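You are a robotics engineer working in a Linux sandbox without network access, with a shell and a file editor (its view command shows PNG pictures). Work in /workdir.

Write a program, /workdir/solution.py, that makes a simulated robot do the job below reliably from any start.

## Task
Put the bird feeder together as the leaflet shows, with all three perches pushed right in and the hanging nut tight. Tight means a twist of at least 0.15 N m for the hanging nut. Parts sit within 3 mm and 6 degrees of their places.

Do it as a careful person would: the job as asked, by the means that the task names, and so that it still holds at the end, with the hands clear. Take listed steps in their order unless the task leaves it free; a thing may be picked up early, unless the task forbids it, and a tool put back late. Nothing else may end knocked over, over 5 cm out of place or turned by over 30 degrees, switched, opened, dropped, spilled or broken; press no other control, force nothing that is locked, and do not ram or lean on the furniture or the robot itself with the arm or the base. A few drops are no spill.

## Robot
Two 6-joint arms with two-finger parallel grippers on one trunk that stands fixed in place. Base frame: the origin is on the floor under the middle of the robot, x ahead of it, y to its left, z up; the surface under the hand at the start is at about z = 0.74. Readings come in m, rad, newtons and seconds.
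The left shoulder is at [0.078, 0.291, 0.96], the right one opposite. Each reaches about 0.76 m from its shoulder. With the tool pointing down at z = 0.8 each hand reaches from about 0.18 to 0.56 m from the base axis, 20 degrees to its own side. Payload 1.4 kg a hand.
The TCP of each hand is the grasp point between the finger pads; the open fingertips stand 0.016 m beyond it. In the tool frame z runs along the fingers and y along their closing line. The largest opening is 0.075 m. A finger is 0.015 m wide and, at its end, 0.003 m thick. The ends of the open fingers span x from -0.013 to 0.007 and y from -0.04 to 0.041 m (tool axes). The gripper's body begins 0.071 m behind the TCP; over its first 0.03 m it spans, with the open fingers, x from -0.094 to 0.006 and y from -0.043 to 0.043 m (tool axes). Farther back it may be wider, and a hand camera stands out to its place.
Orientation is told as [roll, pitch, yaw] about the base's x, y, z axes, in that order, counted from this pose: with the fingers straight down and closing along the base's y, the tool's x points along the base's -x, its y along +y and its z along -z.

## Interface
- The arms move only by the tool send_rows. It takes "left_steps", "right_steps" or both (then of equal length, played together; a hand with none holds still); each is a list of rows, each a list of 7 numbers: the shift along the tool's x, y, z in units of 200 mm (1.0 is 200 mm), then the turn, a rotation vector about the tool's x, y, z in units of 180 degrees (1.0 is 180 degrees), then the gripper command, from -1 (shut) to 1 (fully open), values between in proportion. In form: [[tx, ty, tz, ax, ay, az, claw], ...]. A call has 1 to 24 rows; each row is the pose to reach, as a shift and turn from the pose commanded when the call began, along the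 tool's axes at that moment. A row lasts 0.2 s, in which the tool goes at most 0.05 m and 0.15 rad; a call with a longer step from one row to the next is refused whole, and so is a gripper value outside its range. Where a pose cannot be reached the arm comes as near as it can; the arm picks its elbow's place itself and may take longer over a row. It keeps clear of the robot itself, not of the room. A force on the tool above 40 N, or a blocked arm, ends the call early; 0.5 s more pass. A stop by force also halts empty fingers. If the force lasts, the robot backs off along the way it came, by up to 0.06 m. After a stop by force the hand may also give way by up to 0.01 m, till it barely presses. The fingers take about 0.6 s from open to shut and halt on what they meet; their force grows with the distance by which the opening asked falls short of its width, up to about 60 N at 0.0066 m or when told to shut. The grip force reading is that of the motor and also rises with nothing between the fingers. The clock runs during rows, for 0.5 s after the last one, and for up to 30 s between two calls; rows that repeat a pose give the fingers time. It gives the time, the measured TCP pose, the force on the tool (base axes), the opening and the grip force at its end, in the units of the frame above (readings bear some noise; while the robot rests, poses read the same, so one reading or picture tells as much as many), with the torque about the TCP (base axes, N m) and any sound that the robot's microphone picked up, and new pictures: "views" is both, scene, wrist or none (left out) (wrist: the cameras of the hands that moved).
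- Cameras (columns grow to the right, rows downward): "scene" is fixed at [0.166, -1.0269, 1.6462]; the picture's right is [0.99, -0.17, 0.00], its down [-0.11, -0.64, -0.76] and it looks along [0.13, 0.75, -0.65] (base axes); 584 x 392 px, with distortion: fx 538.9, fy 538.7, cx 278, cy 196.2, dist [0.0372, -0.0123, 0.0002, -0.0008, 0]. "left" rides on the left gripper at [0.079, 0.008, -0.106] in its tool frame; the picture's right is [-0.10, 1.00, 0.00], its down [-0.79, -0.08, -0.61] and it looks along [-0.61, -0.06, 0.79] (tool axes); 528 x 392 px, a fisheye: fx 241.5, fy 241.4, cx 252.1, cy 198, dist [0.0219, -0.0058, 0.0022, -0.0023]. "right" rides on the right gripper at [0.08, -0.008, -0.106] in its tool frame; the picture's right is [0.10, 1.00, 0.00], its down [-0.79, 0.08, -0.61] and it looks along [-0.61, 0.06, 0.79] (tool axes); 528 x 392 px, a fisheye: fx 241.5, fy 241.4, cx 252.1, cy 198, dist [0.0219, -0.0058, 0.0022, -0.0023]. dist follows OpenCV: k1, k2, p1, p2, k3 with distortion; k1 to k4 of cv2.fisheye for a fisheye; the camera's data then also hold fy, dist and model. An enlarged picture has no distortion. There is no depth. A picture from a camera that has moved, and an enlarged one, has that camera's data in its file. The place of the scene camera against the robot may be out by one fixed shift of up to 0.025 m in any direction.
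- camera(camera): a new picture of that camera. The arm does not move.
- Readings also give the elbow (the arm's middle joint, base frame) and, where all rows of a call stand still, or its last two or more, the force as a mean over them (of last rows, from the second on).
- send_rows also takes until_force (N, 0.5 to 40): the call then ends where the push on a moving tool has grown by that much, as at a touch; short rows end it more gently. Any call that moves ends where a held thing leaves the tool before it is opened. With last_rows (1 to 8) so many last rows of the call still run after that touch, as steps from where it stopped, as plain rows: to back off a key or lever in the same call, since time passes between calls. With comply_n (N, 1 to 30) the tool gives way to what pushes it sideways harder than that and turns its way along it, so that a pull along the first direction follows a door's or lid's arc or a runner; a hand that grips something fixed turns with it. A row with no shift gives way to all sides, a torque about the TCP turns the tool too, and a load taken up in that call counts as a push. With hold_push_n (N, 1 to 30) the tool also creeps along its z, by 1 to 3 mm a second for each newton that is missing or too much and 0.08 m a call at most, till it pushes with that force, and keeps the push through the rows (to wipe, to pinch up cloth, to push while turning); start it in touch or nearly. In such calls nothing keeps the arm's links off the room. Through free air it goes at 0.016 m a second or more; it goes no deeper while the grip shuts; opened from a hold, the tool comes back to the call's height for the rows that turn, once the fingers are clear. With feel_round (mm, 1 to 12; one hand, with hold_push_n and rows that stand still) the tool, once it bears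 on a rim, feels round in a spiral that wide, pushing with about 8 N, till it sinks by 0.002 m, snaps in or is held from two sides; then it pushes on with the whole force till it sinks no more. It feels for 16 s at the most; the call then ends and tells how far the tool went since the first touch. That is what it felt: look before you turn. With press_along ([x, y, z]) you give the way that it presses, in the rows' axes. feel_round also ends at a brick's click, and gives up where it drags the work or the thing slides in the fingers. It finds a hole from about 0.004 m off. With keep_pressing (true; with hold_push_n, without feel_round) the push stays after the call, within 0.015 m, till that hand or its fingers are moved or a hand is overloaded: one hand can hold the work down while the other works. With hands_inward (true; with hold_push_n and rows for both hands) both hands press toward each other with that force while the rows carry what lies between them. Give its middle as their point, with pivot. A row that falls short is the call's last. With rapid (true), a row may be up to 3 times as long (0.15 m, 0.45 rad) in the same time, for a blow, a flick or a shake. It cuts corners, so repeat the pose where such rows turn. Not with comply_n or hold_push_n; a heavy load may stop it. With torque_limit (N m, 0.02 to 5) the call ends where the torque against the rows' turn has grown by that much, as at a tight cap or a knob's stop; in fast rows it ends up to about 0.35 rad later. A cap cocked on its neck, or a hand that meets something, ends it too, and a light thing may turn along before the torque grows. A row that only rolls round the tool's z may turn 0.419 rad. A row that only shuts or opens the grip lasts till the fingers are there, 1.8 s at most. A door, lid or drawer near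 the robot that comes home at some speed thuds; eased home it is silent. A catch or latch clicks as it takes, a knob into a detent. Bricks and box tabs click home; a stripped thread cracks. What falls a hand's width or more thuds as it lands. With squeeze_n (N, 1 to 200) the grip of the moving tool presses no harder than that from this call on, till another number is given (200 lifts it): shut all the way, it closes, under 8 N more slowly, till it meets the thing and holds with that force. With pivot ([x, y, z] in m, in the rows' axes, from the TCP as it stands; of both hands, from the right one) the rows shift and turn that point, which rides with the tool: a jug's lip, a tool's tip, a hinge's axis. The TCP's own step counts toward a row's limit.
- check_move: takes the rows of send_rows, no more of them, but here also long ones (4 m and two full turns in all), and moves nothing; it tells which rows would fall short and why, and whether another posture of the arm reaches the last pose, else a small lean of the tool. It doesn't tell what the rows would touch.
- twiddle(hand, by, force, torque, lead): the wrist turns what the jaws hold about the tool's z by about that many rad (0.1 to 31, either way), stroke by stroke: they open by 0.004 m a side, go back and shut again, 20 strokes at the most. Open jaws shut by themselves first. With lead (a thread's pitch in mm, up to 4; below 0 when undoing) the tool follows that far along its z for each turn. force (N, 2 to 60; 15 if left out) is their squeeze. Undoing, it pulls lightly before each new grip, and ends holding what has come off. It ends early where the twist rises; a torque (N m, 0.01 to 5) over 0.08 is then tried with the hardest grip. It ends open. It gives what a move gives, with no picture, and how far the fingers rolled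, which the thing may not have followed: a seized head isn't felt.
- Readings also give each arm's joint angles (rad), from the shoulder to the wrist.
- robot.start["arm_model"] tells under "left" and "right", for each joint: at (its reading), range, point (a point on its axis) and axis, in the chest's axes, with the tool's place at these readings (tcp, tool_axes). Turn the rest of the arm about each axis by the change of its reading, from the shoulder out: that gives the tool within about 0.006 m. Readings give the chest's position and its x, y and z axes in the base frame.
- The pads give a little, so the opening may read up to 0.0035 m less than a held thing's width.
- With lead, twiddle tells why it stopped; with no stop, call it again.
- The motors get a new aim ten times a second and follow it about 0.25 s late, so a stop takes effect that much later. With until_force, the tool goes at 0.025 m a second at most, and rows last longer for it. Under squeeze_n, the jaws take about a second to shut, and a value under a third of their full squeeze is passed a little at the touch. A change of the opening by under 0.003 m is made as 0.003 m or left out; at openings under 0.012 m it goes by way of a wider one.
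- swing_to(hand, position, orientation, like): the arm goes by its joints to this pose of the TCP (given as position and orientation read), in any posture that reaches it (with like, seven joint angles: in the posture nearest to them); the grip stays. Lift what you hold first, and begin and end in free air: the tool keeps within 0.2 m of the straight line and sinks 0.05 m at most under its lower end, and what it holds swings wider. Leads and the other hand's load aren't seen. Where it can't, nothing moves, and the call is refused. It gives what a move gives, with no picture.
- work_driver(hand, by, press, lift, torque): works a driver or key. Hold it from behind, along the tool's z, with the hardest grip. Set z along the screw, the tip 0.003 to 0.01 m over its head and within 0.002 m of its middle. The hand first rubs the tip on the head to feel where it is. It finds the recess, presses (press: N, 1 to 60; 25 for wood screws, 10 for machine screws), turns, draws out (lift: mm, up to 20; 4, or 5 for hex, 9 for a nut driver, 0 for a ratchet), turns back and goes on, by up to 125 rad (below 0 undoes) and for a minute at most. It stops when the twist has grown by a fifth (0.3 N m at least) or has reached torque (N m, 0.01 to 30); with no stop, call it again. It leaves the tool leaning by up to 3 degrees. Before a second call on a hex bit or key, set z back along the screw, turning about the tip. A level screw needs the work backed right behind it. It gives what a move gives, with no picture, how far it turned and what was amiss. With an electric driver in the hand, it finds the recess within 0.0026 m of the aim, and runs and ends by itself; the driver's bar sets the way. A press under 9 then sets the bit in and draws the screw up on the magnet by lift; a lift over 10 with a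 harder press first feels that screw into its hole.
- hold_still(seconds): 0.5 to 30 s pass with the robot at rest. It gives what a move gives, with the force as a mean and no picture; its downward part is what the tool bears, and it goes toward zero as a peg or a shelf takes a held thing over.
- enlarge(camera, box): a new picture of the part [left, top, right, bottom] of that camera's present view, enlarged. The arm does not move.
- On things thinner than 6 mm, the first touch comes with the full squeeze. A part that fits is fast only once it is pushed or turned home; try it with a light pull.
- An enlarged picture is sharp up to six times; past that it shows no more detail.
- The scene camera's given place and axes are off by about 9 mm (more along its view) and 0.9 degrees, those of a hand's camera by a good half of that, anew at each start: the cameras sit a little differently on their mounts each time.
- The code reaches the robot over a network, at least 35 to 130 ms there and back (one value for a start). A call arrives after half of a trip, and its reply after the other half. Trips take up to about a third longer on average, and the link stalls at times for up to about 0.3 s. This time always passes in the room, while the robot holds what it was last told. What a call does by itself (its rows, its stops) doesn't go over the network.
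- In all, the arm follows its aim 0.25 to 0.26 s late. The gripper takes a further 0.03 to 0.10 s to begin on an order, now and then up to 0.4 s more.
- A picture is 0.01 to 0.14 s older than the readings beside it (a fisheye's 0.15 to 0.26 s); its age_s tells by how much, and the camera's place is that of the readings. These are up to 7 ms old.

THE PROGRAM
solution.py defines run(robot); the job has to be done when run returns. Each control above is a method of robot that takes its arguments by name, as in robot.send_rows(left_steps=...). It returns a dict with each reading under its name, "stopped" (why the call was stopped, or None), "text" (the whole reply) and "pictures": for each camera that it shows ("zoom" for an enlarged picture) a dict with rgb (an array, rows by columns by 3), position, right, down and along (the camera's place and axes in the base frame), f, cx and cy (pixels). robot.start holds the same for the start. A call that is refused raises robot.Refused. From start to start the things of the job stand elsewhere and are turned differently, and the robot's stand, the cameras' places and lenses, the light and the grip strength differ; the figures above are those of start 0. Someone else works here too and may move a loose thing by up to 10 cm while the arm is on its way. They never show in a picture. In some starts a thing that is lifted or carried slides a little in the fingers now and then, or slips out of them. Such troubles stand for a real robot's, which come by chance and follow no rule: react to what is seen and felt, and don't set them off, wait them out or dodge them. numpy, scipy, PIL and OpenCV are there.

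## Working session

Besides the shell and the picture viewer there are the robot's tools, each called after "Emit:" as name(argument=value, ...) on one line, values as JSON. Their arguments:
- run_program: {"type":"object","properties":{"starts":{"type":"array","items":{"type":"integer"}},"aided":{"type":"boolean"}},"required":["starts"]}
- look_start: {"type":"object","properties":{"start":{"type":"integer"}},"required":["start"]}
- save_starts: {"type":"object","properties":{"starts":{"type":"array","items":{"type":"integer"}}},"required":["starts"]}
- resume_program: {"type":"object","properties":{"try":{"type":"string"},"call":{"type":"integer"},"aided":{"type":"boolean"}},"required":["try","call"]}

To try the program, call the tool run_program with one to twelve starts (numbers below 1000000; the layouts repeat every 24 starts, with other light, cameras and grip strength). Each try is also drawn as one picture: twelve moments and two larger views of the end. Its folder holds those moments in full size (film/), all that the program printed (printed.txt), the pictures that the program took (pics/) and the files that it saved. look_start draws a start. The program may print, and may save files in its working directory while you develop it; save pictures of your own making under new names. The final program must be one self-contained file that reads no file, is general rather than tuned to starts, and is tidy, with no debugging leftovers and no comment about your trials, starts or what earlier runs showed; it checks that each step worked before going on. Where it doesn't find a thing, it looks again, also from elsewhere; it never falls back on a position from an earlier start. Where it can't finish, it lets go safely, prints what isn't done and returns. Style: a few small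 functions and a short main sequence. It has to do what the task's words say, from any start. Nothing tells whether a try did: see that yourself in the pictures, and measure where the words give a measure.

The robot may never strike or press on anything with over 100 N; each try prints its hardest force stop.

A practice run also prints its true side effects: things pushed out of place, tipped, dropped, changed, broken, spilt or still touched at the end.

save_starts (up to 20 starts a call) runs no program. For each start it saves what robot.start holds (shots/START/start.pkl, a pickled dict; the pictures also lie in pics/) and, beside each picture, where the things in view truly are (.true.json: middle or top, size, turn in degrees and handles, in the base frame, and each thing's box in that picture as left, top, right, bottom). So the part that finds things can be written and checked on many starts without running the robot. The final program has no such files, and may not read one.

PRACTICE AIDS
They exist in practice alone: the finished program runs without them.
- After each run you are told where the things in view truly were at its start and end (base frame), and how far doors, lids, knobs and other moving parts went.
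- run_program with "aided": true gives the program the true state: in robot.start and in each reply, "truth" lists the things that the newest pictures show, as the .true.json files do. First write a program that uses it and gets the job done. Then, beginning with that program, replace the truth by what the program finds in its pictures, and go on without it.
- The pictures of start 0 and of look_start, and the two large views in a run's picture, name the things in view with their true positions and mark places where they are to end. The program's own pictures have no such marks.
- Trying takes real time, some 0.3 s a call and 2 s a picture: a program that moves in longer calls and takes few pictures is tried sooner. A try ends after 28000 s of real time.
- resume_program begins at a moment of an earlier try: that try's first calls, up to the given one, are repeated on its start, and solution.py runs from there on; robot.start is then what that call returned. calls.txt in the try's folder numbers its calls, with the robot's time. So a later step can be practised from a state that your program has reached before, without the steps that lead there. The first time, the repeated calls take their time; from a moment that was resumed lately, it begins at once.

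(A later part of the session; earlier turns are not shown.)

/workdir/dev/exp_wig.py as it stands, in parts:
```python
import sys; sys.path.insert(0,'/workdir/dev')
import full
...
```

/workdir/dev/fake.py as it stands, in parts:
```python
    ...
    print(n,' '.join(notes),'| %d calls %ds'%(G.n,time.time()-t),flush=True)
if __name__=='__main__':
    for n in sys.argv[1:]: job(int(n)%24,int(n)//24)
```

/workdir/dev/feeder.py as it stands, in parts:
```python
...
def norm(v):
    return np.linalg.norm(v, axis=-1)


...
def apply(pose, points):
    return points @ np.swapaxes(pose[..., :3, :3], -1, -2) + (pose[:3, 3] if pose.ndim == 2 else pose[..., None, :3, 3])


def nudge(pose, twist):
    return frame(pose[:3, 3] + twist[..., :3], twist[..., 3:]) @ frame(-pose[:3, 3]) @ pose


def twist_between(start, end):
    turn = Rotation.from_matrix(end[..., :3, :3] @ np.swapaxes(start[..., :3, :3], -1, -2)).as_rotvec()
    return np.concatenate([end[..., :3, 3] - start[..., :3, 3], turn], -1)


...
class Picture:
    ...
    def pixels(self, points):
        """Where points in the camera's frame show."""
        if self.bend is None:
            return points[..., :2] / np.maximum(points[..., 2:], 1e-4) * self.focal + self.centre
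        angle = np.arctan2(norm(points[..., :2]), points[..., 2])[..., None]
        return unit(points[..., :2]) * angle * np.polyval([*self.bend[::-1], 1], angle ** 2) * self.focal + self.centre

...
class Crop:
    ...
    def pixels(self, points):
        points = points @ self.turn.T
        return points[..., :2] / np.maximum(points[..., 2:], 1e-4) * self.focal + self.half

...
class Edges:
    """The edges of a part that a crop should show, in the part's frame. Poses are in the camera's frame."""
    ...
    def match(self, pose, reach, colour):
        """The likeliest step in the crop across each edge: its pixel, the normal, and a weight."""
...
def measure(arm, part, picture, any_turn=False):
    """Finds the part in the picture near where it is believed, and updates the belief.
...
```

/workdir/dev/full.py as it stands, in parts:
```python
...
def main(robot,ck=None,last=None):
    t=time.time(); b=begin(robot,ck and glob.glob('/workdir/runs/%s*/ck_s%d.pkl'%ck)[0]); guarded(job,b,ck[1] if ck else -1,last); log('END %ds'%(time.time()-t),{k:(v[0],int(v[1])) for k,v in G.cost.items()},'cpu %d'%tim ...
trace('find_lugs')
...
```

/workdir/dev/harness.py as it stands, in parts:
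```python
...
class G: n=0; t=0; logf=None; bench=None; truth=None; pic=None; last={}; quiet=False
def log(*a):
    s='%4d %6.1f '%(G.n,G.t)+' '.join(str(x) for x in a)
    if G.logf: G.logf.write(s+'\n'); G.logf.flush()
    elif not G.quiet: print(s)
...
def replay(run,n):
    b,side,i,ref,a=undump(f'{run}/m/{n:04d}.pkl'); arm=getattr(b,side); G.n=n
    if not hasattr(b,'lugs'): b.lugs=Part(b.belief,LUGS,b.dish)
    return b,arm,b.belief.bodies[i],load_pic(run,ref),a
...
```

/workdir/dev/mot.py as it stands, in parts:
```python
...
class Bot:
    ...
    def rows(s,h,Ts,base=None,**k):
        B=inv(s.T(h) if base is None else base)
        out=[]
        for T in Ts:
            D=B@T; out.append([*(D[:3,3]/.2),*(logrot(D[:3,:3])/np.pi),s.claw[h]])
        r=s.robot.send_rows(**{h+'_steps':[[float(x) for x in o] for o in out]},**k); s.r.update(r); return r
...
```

```bash
cd /workdir; grep -E 'STUCK|STAGE|POKE|Error' runs/064_start64/log.txt | cut -c1-220 | head -40;  grep -E 'follow|POKE' runs/064_start64/log.txt | cut -c1-170 | sed -n '1,60p'
```

```text
 297  466.1 STUCK False ('side -0.2 up -0.5 depth 43.2 yaw 1.0 pitch -2.6', [-1.5, 3.5, 2.8])
 298  468.6 STAGE (0, 0) ('side -0.3 up 1.4 depth 42.1 yaw -0.2 pitch 0.1', [-1.2, 1.3, 0.1])
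 300  469.7 STAGE (0, 2) ('side 0.8 up 3.7 depth 36.2 yaw -0.8 pitch 0.9', [-0.5, 1.1, -1.4])
 308  476.2 POKE (0, 0) side 0.9 up -0.3 depth 52.9 yaw -0.3 pitch 0.0 | side -0.8 up 1.0 depth 44.8 yaw -0.0 pitch 0.2 | side -0.3 up 1.5 depth 41.0 yaw -0.0 pitch -0.2 [-0.8, 3.7, 2.2]
 311  479.7 POKE (0, 1.5) side 0.6 up 0.6 depth 53.8 yaw -0.2 pitch -0.1 | side -0.3 up 3.3 depth 44.5 yaw 0.0 pitch 0.2 | side -0.3 up 2.0 depth 36.8 yaw -0.2 pitch 0.4 [-0.5, 1.2, 0.6]
 314  483.2 POKE (0, 3) side 0.9 up 3.0 depth 53.6 yaw -0.0 pitch -0.2 | side -0.5 up 4.4 depth 45.1 yaw 0.2 pitch 0.2 | side 0.7 up 2.6 depth 37.6 yaw -0.3 pitch 0.1 [-0.4, 1.3, 0.1]
 317  486.6 POKE (1.5, 2.5) side 1.6 up 1.9 depth 53.4 yaw -0.1 pitch 0.0 | side 0.1 up 3.8 depth 45.7 yaw 0.2 pitch 0.3 | side 1.2 up 3.0 depth 37.2 yaw -0.3 pitch 0.3 [-0.7, 1.8, 0.2]
 320  490.1 POKE (-1.5, 2.5) side -0.8 up 1.9 depth 53.2 yaw -0.0 pitch -0.1 | side -2.7 up 3.9 depth 45.2 yaw 0.2 pitch 0.3 | side -2.4 up 2.2 depth 43.5 yaw 0.7 pitch -0.1 [-0.4, 3.0, 0.6]
 323  493.6 POKE (0, 4.5) side -0.4 up 4.4 depth 53.8 yaw 0.3 pitch 0.2 | side -1.2 up 6.5 depth 46.8 yaw 0.2 pitch 0.1 | side -0.9 up 4.6 depth 43.9 yaw 0.4 pitch -0.5 [-0.5, 3.3, 0.0]
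 326  497.2 POKE (0, 2.5) side 1.0 up 2.1 depth 53.5 yaw -0.1 pitch -0.2 | side -0.5 up 4.4 depth 45.5 yaw 0.1 pitch 0.2 | side 0.7 up 2.7 depth 35.9 yaw -0.5 pitch 0.7 [-0.8, 1.4, -1.4]
 329  500.7 POKE (0, 2.5) side 0.9 up 2.7 depth 53.0 yaw -0.2 pitch 0.4 | side -1.1 up 3.8 depth 45.4 yaw 0.0 pitch 0.4 | side -0.0 up 2.3 depth 38.5 yaw -0.3 pitch 0.2 [-1.2, 1.1, -0.7]
 332  504.1 POKE (2.5, 2.5) side 2.5 up 3.1 depth 54.5 yaw -0.2 pitch -0.2 | side 2.5 up 4.1 depth 45.7 yaw 0.1 pitch 0.2 | side 2.7 up 2.8 depth 41.7 yaw 0.4 pitch -0.0 [-0.3, 3.1, -0.3]
 335  507.6 POKE (-2.5, 2.5) side -2.0 up 2.9 depth 53.3 yaw 0.1 pitch 0.1 | side -1.8 up 4.9 depth 46.1 yaw -0.0 pitch 0.4 | side -2.5 up 2.5 depth 43.8 yaw 0.6 pitch -0.8 [0.0, 3.5, 1.7]
 338  511.0 POKE (0, 5.5) side 0.0 up 5.6 depth 53.6 yaw 0.1 pitch 0.0 | side -0.1 up 7.2 depth 45.0 yaw -0.1 pitch 0.4 | side -0.2 up 5.6 depth 43.7 yaw 0.6 pitch -0.9 [-1.3, 2.9, 0.5]
 341  514.5 POKE (0, 2) side 1.5 up 1.9 depth 53.4 yaw 0.2 pitch -0.3 | side 0.1 up 3.7 depth 44.3 yaw -0.1 pitch 0.3 | side 1.1 up 2.4 depth 37.1 yaw -0.3 pitch 0.7 [-0.8, 1.1, 0.2]
 344  518.0 POKE (0, 3.5) side -0.7 up 4.4 depth 52.2 yaw 0.1 pitch 0.3 | side -0.2 up 5.7 depth 46.1 yaw -0.1 pitch 0.2 | side 1.4 up 3.4 depth 42.2 yaw 0.2 pitch -0.3 [-1.6, 3.3, 0.3]
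 347  521.4 POKE (1, 1.5) side 1.5 up 1.1 depth 53.9 yaw 0.1 pitch -0.3 | side 0.8 up 4.1 depth 45.6 yaw -0.1 pitch 0.1 | side 1.2 up 2.6 depth 35.3 yaw -0.5 pitch 0.8 [-1.0, 2.4, -0.7]
 350  524.9 POKE (-1, 3.5) side -0.5 up 3.5 depth 52.1 yaw -0.1 pitch 0.5 | side -2.1 up 4.9 depth 45.2 yaw 0.1 pitch 0.2 | side -1.5 up 3.3 depth 43.7 yaw 0.7 pitch -0.9 [-0.6, 4.1, 0.6]
 353  528.4 POKE (1, 3.5) side 1.7 up 3.9 depth 53.5 yaw 0.2 pitch 0.1 | side 1.6 up 4.9 depth 45.5 yaw 0.0 pitch 0.1 | side 1.4 up 3.6 depth 40.5 yaw 0.0 pitch -0.1 [-0.2, 0.7, 0.3]
 356  531.8 POKE (0, 2.5) side 1.1 up 3.0 depth 53.4 yaw -0.3 pitch 0.1 | side -1.3 up 4.4 depth 44.9 yaw 0.1 pitch 0.1 | side 0.7 up 3.2 depth 41.7 yaw 0.1 pitch -0.2 [-1.0, 1.9, -0.7]
 359  535.2 POKE (0, 1) side 0.7 up 1.2 depth 53.5 yaw -0.0 pitch -0.1 | side -0.3 up 3.1 depth 46.2 yaw -0.2 pitch 0.3 | side 0.1 up 2.2 depth 34.5 yaw -0.4 pitch 0.7 [-0.8, 2.5, -0.3]
 288  457.8    follow want [  0   0   0 -12 -15 -12] short [0 6 1 2 8 5] lead0 [ -2 -10   5  -4  -4  -6] lead [-2 -4  6 -7 -1 -1]
 289  458.8    follow want [ 0  8  0  0 10  5] short [ 2  5 -1  2  3  2] lead0 [-2 -4  6 -7 -1 -1] lead [-1 11  5 -5  9  6]
 290  459.7    follow want [0 0 0 6 0 0] short [-1 -3  0  0 -1 -1] lead0 [-1 11  5 -5  9  6] lead [-1  8  5  8  8  5]
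 291  460.7    follow want [ 0  0  0 -5  0  0] short [ 0  1 -1  0  0  0] lead0 [-1  8  5  8  8  5] lead [-1  9  4 -8  8  5]
 292  461.6    follow want [0 0 0 0 0 0] short [0 0 0 0 0 0] lead0 [-1  9  4 -8  8  5] lead [-1  9  4 -8  8  6]
 293  462.6    follow want [0 0 0 0 0 0] short [0 0 0 0 0 0] lead0 [-1  9  4 -8  8  6] lead [-1  8  4 -8  8  6]
 295  463.6    follow want [ 21  21 -37  39  27  29] short [ 1  2 -3  5  2  2] lead0 [-1  8  4 -8  8  6] lead [  6  13 -13  13  12   8]
 296  464.5    follow want [ 14  13 -27  24   7  15] short [  1   2  -4  -6 -14   2] lead0 [  6  13 -13  13  12   8] lead [  5  14 -13   2  -5   8]
 297  466.1    follow want [ 17  18 -36  19  -9  19] short [  6   2  -3 -32 -32   1] lead0 [  5  14 -13   2  -5   8] lead [ 11  14 -12 -24 -41   8]
 298  468.6    follow want [-15 -24  41 -64 -40 -23] short [ 0  4  2 -2  3  3] lead0 [ 11  14 -12 -24 -41   8] lead [  7 -13  -1 -57 -44  -2]
 300  469.7    follow want [ 0 -3  1  6  3  4] short [-11   1   3  12   7   0] lead0 [  7 -13  -1 -57 -44  -2] lead [  7 -16 -10 -27 -20   6]
 302  471.3    follow want [-35 -14  50 -34  -3 -27] short [ 1 -2 -5 10 11  5] lead0 [  7 -16 -10 -27 -20   6] lead [ -3 -12   4   1   2  -1]
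 306  474.3    follow want [  4   1 -12  17  12   9] short [-1  1 -3  2  4  3] lead0 [ -4 -11   0   5   2  -2] lead [  4  13 -12  10  14   9]
 307  475.3    follow want [ 14  14 -30  24  10  19] short [ 0  1  3  1  1 -1] lead0 [  4  13 -12  10  14   9] lead [ 4 12 -6  9 10  6]
 308  476.2    follow want [ 12  12 -20  20   6  13] short [ 1  5 -2 -2 -4  4] lead0 [ 4 12 -6  9 10  6] lead [  9  14 -15 -10  -6  10]
 308  476.2 POKE (0, 0) side 0.9 up -0.3 depth 52.9 yaw -0.3 pitch 0.0 | side -0.8 up 1.0 depth 44.8 yaw -0.0 pitch 0.2 | side -0.3 up 1.5 depth 41.0 yaw -0.0 pitch -0.2 
 309  477.8    follow want [-26 -26  48 -38 -14 -26] short [ 0 -2 -7 12 -1  6] lead0 [  9  14 -15 -10  -6  10] lead [ -5 -14   2   3 -11  -1]
 310  478.8    follow want [ 14  12 -34  34   5  22] short [-3  3  2 -1 -3 -3] lead0 [ -5 -14   2   3 -11  -1] lead [ 1 15 -7  7  6  3]
 311  479.7    follow want [  9  15 -21  18   2  10] short [-4 -3  6  3  2 -2] lead0 [ 1 15 -7  7  6  3] lead [ 4  7 -8 -5 -1  5]
 311  479.7 POKE (0, 1.5) side 0.6 up 0.6 depth 53.8 yaw -0.2 pitch -0.1 | side -0.3 up 3.3 depth 44.5 yaw 0.0 pitch 0.2 | side -0.3 up 2.0 depth 36.8 yaw -0.2 pitch 0.4 
 312  481.3    follow want [-31 -33  55 -32  -8 -31] short [-2  1 -3  1 -3 -1] lead0 [ 4  7 -8 -5 -1  5] lead [ -6 -11   6  -8 -12  -7]
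 313  482.2    follow want [ 12  14 -30  23   3  15] short [-2  1  1  2 -5 -5] lead0 [ -6 -11   6  -8 -12  -7] lead [ 2 13 -8 11  5  1]
 314  483.2    follow want [ 10  13 -22  21   0   8] short [-5 -4  2  4  1  0] lead0 [ 2 13 -8 11  5  1] lead [  3   6 -11  -4  -6   6]
 314  483.2 POKE (0, 3) side 0.9 up 3.0 depth 53.6 yaw -0.0 pitch -0.2 | side -0.5 up 4.4 depth 45.1 yaw 0.2 pitch 0.2 | side 0.7 up 2.6 depth 37.6 yaw -0.3 pitch 0.1 [-0
 315  484.7    follow want [-28 -29  56 -39  -8 -25] short [ 1 -1 -3  6  2  3] lead0 [  3   6 -11  -4  -6   6] lead [ -3 -13   6  -3  -7  -3]
 316  485.7    follow want [ 16  12 -30  28   8  20] short [ 2  2  0  4  0 -1] lead0 [ -3 -13   6  -3  -7  -3] lead [ 6 14 -9 13  9  5]
 317  486.6    follow want [ 14  14 -23  23   4  12] short [-3 -2  4  4  3  1] lead0 [ 6 14 -9 13  9  5] lead [ 5  8 -9 -3  0  7]
 317  486.6 POKE (1.5, 2.5) side 1.6 up 1.9 depth 53.4 yaw -0.1 pitch 0.0 | side 0.1 up 3.8 depth 45.7 yaw 0.2 pitch 0.3 | side 1.2 up 3.0 depth 37.2 yaw -0.3 pitch 0.3 [
 318  488.2    follow want [-37 -23  47 -39 -11 -37] short [-2 -2 -3  5 -2 -1] lead0 [ 5  8 -9 -3  0  7] lead [ -6 -14   6  -4 -12  -7]
 319  489.1    follow want [ 12  11 -30  27   3  15] short [-1  1 -2 10 -6 -3] lead0 [ -6 -14   6  -4 -12  -7] lead [  3  12 -11  19   3   4]
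 320  490.1    follow want [ 11  12 -25  29  -1  11] short [ 7  1 -3 -1 -2 -5] lead0 [  3  12 -11  19   3   4] lead [ 15  11 -16  -9 -23   2]
 320  490.1 POKE (-1.5, 2.5) side -0.8 up 1.9 depth 53.2 yaw -0.0 pitch -0.1 | side -2.7 up 3.9 depth 45.2 yaw 0.2 pitch 0.3 | side -2.4 up 2.2 depth 43.5 yaw 0.7 pitch -
 321  491.6    follow want [-16 -34  50 -33 -11 -30] short [ 2 -1 -2  3  0 -3] lead0 [ 15  11 -16  -9 -23   2] lead [ -2 -12   7  -5  -9  -9]
 322  492.6    follow want [ 17  13 -29  25   6  13] short [ 3  5  0 -2 -3 -1] lead0 [ -2 -12   7  -5  -9  -9] lead [ 7 17 -9  7  7  6]
 323  493.6    follow want [ 15  17 -23  17   2  13] short [ 6  1 -4 -1 -6  3] lead0 [ 7 17 -9  7  7  6] lead [ 14  11 -17  -9  -9   9]
 323  493.6 POKE (0, 4.5) side -0.4 up 4.4 depth 53.8 yaw 0.3 pitch 0.2 | side -1.2 up 6.5 depth 46.8 yaw 0.2 pitch 0.1 | side -0.9 up 4.6 depth 43.9 yaw 0.4 pitch -0.5 [
 324  495.1    follow want [-21 -17  47 -51 -16 -27] short [-3 -1 -4  4 -3  2] lead0 [ 14  11 -17  -9  -9   9] lead [ -7 -12   5  -4 -12  -5]
 325  496.1    follow want [ 12  13 -31  26   3  18] short [-2  4 -2  4 -6 -3] lead0 [ -7 -12   5  -4 -12  -5] lead [  2  15 -11  13   4   4]
 326  497.2    follow want [ 10  15 -25  23  -1  11] short [-4  0  2  7 12  1] lead0 [  2  15 -11  13   4   4] lead [  4  10 -12  -1  -9   8]
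 326  497.2 POKE (0, 2.5) side 1.0 up 2.1 depth 53.5 yaw -0.1 pitch -0.2 | side -0.5 up 4.4 depth 45.5 yaw 0.1 pitch 0.2 | side 0.7 up 2.7 depth 35.9 yaw -0.5 pitch 0.7 [
 327  498.8    follow want [-30 -25  52 -34   1 -28] short [ 1  5 -7  7  9  1] lead0 [  4  10 -12  -1  -9   8] lead [-3 -6  2 -1  0 -5]
 328  499.7    follow want [ 16  19 -34  29  14  18] short [2 3 0 4 3 1] lead0 [-3 -6  2 -1  0 -5] lead [ 6 15 -9 12 12  7]
 329  500.7    follow want [ 14  15 -23  23   8  14] short [ 0 -1  2  3  6  4] lead0 [ 6 15 -9 12 12  7] lead [  8   9 -12  -5   4  10]
 329  500.7 POKE (0, 2.5) side 0.9 up 2.7 depth 53.0 yaw -0.2 pitch 0.4 | side -1.1 up 3.8 depth 45.4 yaw 0.0 pitch 0.4 | side -0.0 up 2.3 depth 38.5 yaw -0.3 pitch 0.2 [
 330  502.2    follow want [-20 -30  58 -36  -2 -19] short [ 1  3 -7  7 -3  7] lead0 [  8   9 -12  -5   4  10] lead [-3 -8  2 -2  1  1]
 331  503.2    follow want [ 16  17 -34  29   3  23] short [-1  5 -1 -2  1 -3] lead0 [-3 -8  2 -2  1  1] lead [  4  17 -10   6  10   4]
 332  504.1    follow want [ 12  17 -24  17   5  11] short [ 2  2 -2 -4 -1 -5] lead0 [  4  17 -10   6  10   4] lead [ 10  12 -15 -11  -4   1]
 332  504.1 POKE (2.5, 2.5) side 2.5 up 3.1 depth 54.5 yaw -0.2 pitch -0.2 | side 2.5 up 4.1 depth 45.7 yaw 0.1 pitch 0.2 | side 2.7 up 2.8 depth 41.7 yaw 0.4 pitch -0.0 
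 333  505.7    follow want [-38 -16  37 -48 -17 -49] short [ 0  2 -1 -3  1 -3] lead0 [ 10  12 -15 -11  -4   1] lead [ -4  -9   8 -11  -8  -9]
 334  506.6    follow want [ 15  16 -28  19   7  13] short [ -2  11 -10   8   0  -1] lead0 [ -4  -9   8 -11  -8  -9] lead [  2  22 -19  16   9   5]
 335  507.6    follow want [ 10  22 -33  27   4  12] short [  1  -1   0 -11 -14  -6] lead0 [  2  22 -19  16   9   5] lead [  9   9 -13 -18 -17   0]
 335  507.6 POKE (-2.5, 2.5) side -2.0 up 2.9 depth 53.3 yaw 0.1 pitch 0.1 | side -1.8 up 4.9 depth 46.1 yaw -0.0 pitch 0.4 | side -2.5 up 2.5 depth 43.8 yaw 0.6 pitch -0
 336  509.1    follow want [-19 -41  54 -38 -22 -29] short [ 1  1 -1 -1  1 -1] lead0 [  9   9 -13 -18 -17   0] lead [ -3 -11   8 -10  -8  -7]
 337  510.1    follow want [ 16  15 -27  21   7  15] short [-2  5 -4  8 -1 -1] lead0 [ -3 -11   8 -10  -8  -7] lead [  2  17 -13  16   9   5]
 338  511.0    follow want [ 10  17 -28  27   4  12] short [  1  -2   3 -15 -13  -5] lead0 [  2  17 -13  16   9   5] lead [  9   8 -10 -23 -16   1]
 338  511.0 POKE (0, 5.5) side 0.0 up 5.6 depth 53.6 yaw 0.1 pitch 0.0 | side -0.1 up 7.2 depth 45.0 yaw -0.1 pitch 0.4 | side -0.2 up 5.6 depth 43.7 yaw 0.6 pitch -0.9 [
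 339  512.6    follow want [-25 -14  55 -71 -23 -34] short [-6 -1 -1 -4 -9 -8] lead0 [  9   8 -10 -23 -16   1] lead [-11 -13   8 -12 -19 -14]
 340  513.5    follow want [  8  12 -28  19  -4   8] short [-1  5  3 -7  6 -1] lead0 [-11 -13   8 -12 -19 -14] lead [ 3 17 -6  2 -3  5]
 341  514.5    follow want [ 11  17 -20  12  11  12] short [-4  3 -3  9  8 -2] lead0 [ 3 17 -6  2 -3  5] lead [  4  12 -16   2   5   4]
 341  514.5 POKE (0, 2) side 1.5 up 1.9 depth 53.4 yaw 0.2 pitch -0.3 | side 0.1 up 3.7 depth 44.3 yaw -0.1 pitch 0.3 | side 1.1 up 2.4 depth 37.1 yaw -0.3 pitch 0.7 [-0.
```

```bash
cd /workdir; cat > dev/bias.py <<'E'
import sys; sys.path.insert(0,'/workdir/dev')
from harness import *
import re
def fit7(crop,kind,pose,prior,doubt,hiding):
    trust=np.zeros((7,7)); trust[:6,:6]=inv(doubt*25); trust[6,6]=1/4; sw=0
    for reach in (3,2,2):
        edges=Edges(crop,kind,pose,hiding,5)
        if not edges.enough: return None
        found,normals,weights=edges.match(pose,reach,kind.colour)
        for width in (.8,.6,.5,.5):
            misses=((crop.pixels(apply(pose,edges.points))-found)*normals).sum(1)+sw*edges.outline
            rates=np.c_[(crop.rates(pose,edges.points)*normals[...,None]).sum(1),edges.outline]
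            pull=rates.T*.1*weights/(width**2+misses**2)
            d=-solve(pull@rates+trust,pull@misses+trust@np.r_[twist_between(prior,pose),sw]); pose=nudge(pose,d[:6]); sw+=d[6]
    return pose,sw,np.sqrt(inv(pull@rates+trust)[6,6]),np.sqrt(np.average(np.minimum(misses**2,1),weights=weights+1e-9))
def go(run,ns):
    for n in ns:
        b,arm,part,pic,a=replay(run,n); G.quiet=True; G.bench=b
        if not F.measure(arm,part,pic,*a): continue
        L=G.last; r=fit7(L['crop'],part.kind,L['pose'],L['prior'],L['doubt'],L['hiding'])
        if r: yield n,G.line,r[1],r[2],1e3*(norm(apply(r[0],part.kind.middle))-norm(apply(L['pose'],part.kind.middle))),r[3],part.parent is arm
if __name__=='__main__':
  for run in sys.argv[2:]:
    run=glob.glob('/workdir/runs/%s*'%run)[0]; rows={}
    for l in open(run+'/log.txt'):
        w=l.split()
        if len(w)>5 and w[2]=='see' and w[5]=='ok': rows.setdefault((w[3],w[4]),[]).append(int(w[0]))
    for k,ns in sorted(rows.items(),key=lambda x:x[0][::-1]):
        if sys.argv[1]!='all' and k[1] not in sys.argv[1]: continue
        R=list(go(run,ns[::len(ns)//6+1]))
        if R: print(k,'swell',np.round([r[2] for r in R],2),'sd %.2f'%np.median([r[3] for r in R]),'depth',np.round([r[4] for r in R],1),'rms %.3f'%np.mean([r[5] for r in R]),flush=True)
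E
timeout 550 python3 dev/bias.py all 061 2>&1 | head -30
```

```text
('L', 'collar') swell [-0.81  0.03 -1.07 -0.14 -0.86 -0.31] sd 0.25 depth [-0.8 -0.  -1.3 -0.1 -0.4 -0. ] rms 0.647
('R', 'collar') swell [ 0.47 -0.37 -0.19 -0.78 -1.29 -0.83] sd 0.19 depth [ 0.4 -0.3 -0.1 -0.3 -0.2 -0.6] rms 0.598
('L', 'cone') swell [ 0.4   0.09 -0.66  0.25] sd 0.36 depth [ 0.8  0.1 -0.5  0.3] rms 0.531
('L', 'dish') swell [ 0.53  0.   -0.1  -0.92  0.17  0.12] sd 0.22 depth [ 2.3 -0.   1.  -0.6  1.5  0.1] rms 0.609
('R', 'dish') swell [-0.43 -0.24 -0.26 -0.08 -0.17 -0.19] sd 0.25 depth [-1.8  0.5 -0.3 -0.2 -0.2 -0.2] rms 0.504
('L', 'fingertips') swell [-0.36] sd 0.59 depth [0.8] rms 0.524
('R', 'fingertips') swell [0.37] sd 0.47 depth [-0.5] rms 0.388
('L', 'lugs') swell [0.] sd 2.00 depth [0.3] rms 0.596
('R', 'nut') swell [0.16 0.2  0.24 0.23 0.27] sd 0.14 depth [2.7 0.8 2.  1.5 1.6] rms 0.549
('L', 'perch') swell [ 0.75  0.44 -0.15  0.3   0.08 -0.09] sd 0.48 depth [ 2.   0.3 -0.3  0.8 -0.9 -1.5] rms 0.531
('R', 'perch') swell [0.33 0.37 1.34 0.7  0.95 0.36] sd 0.33 depth [2.6 1.9 1.9 1.  2.5 1.1] rms 0.369
('L', 'rod') swell [0. 0.] sd 2.00 depth [-4.4 -3.5] rms 0.526
('L', 'roof') swell [-1.83 -1.7 ] sd 0.36 depth [-7.  -7.9] rms 0.518
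('R', 'roof') swell [-0.71 -0.72 -0.76 -0.89 -0.96 -0.75] sd 0.38 depth [-2.3 -2.6 -2.5 -3.  -3.4 -2.8] rms 0.565
('L', 'tube') swell [0.17 0.19 0.09 0.15 0.2 ] sd 0.25 depth [1.  1.  0.3 0.5 0.7] rms 0.406
```

```bash
cd /workdir && ls && wc -l src/*.py && cat solution.py | head -20
```

```text
__pycache__
build.py
dev
last.sh
mont.py
ov.py
pics
runs
shots
solution.py
src
start0
sum.sh
  268 src/a_geometry.py
  230 src/b_belief.py
  209 src/c_vision.py
  280 src/d_arm.py
  263 src/e_look.py
  233 src/f_handle.py
  240 src/g_perch.py
   69 src/h_job.py
 1792 total
import sys; sys.path.insert(0,'/workdir/dev')
import exp_wig
def run(robot): exp_wig.main(robot)
```

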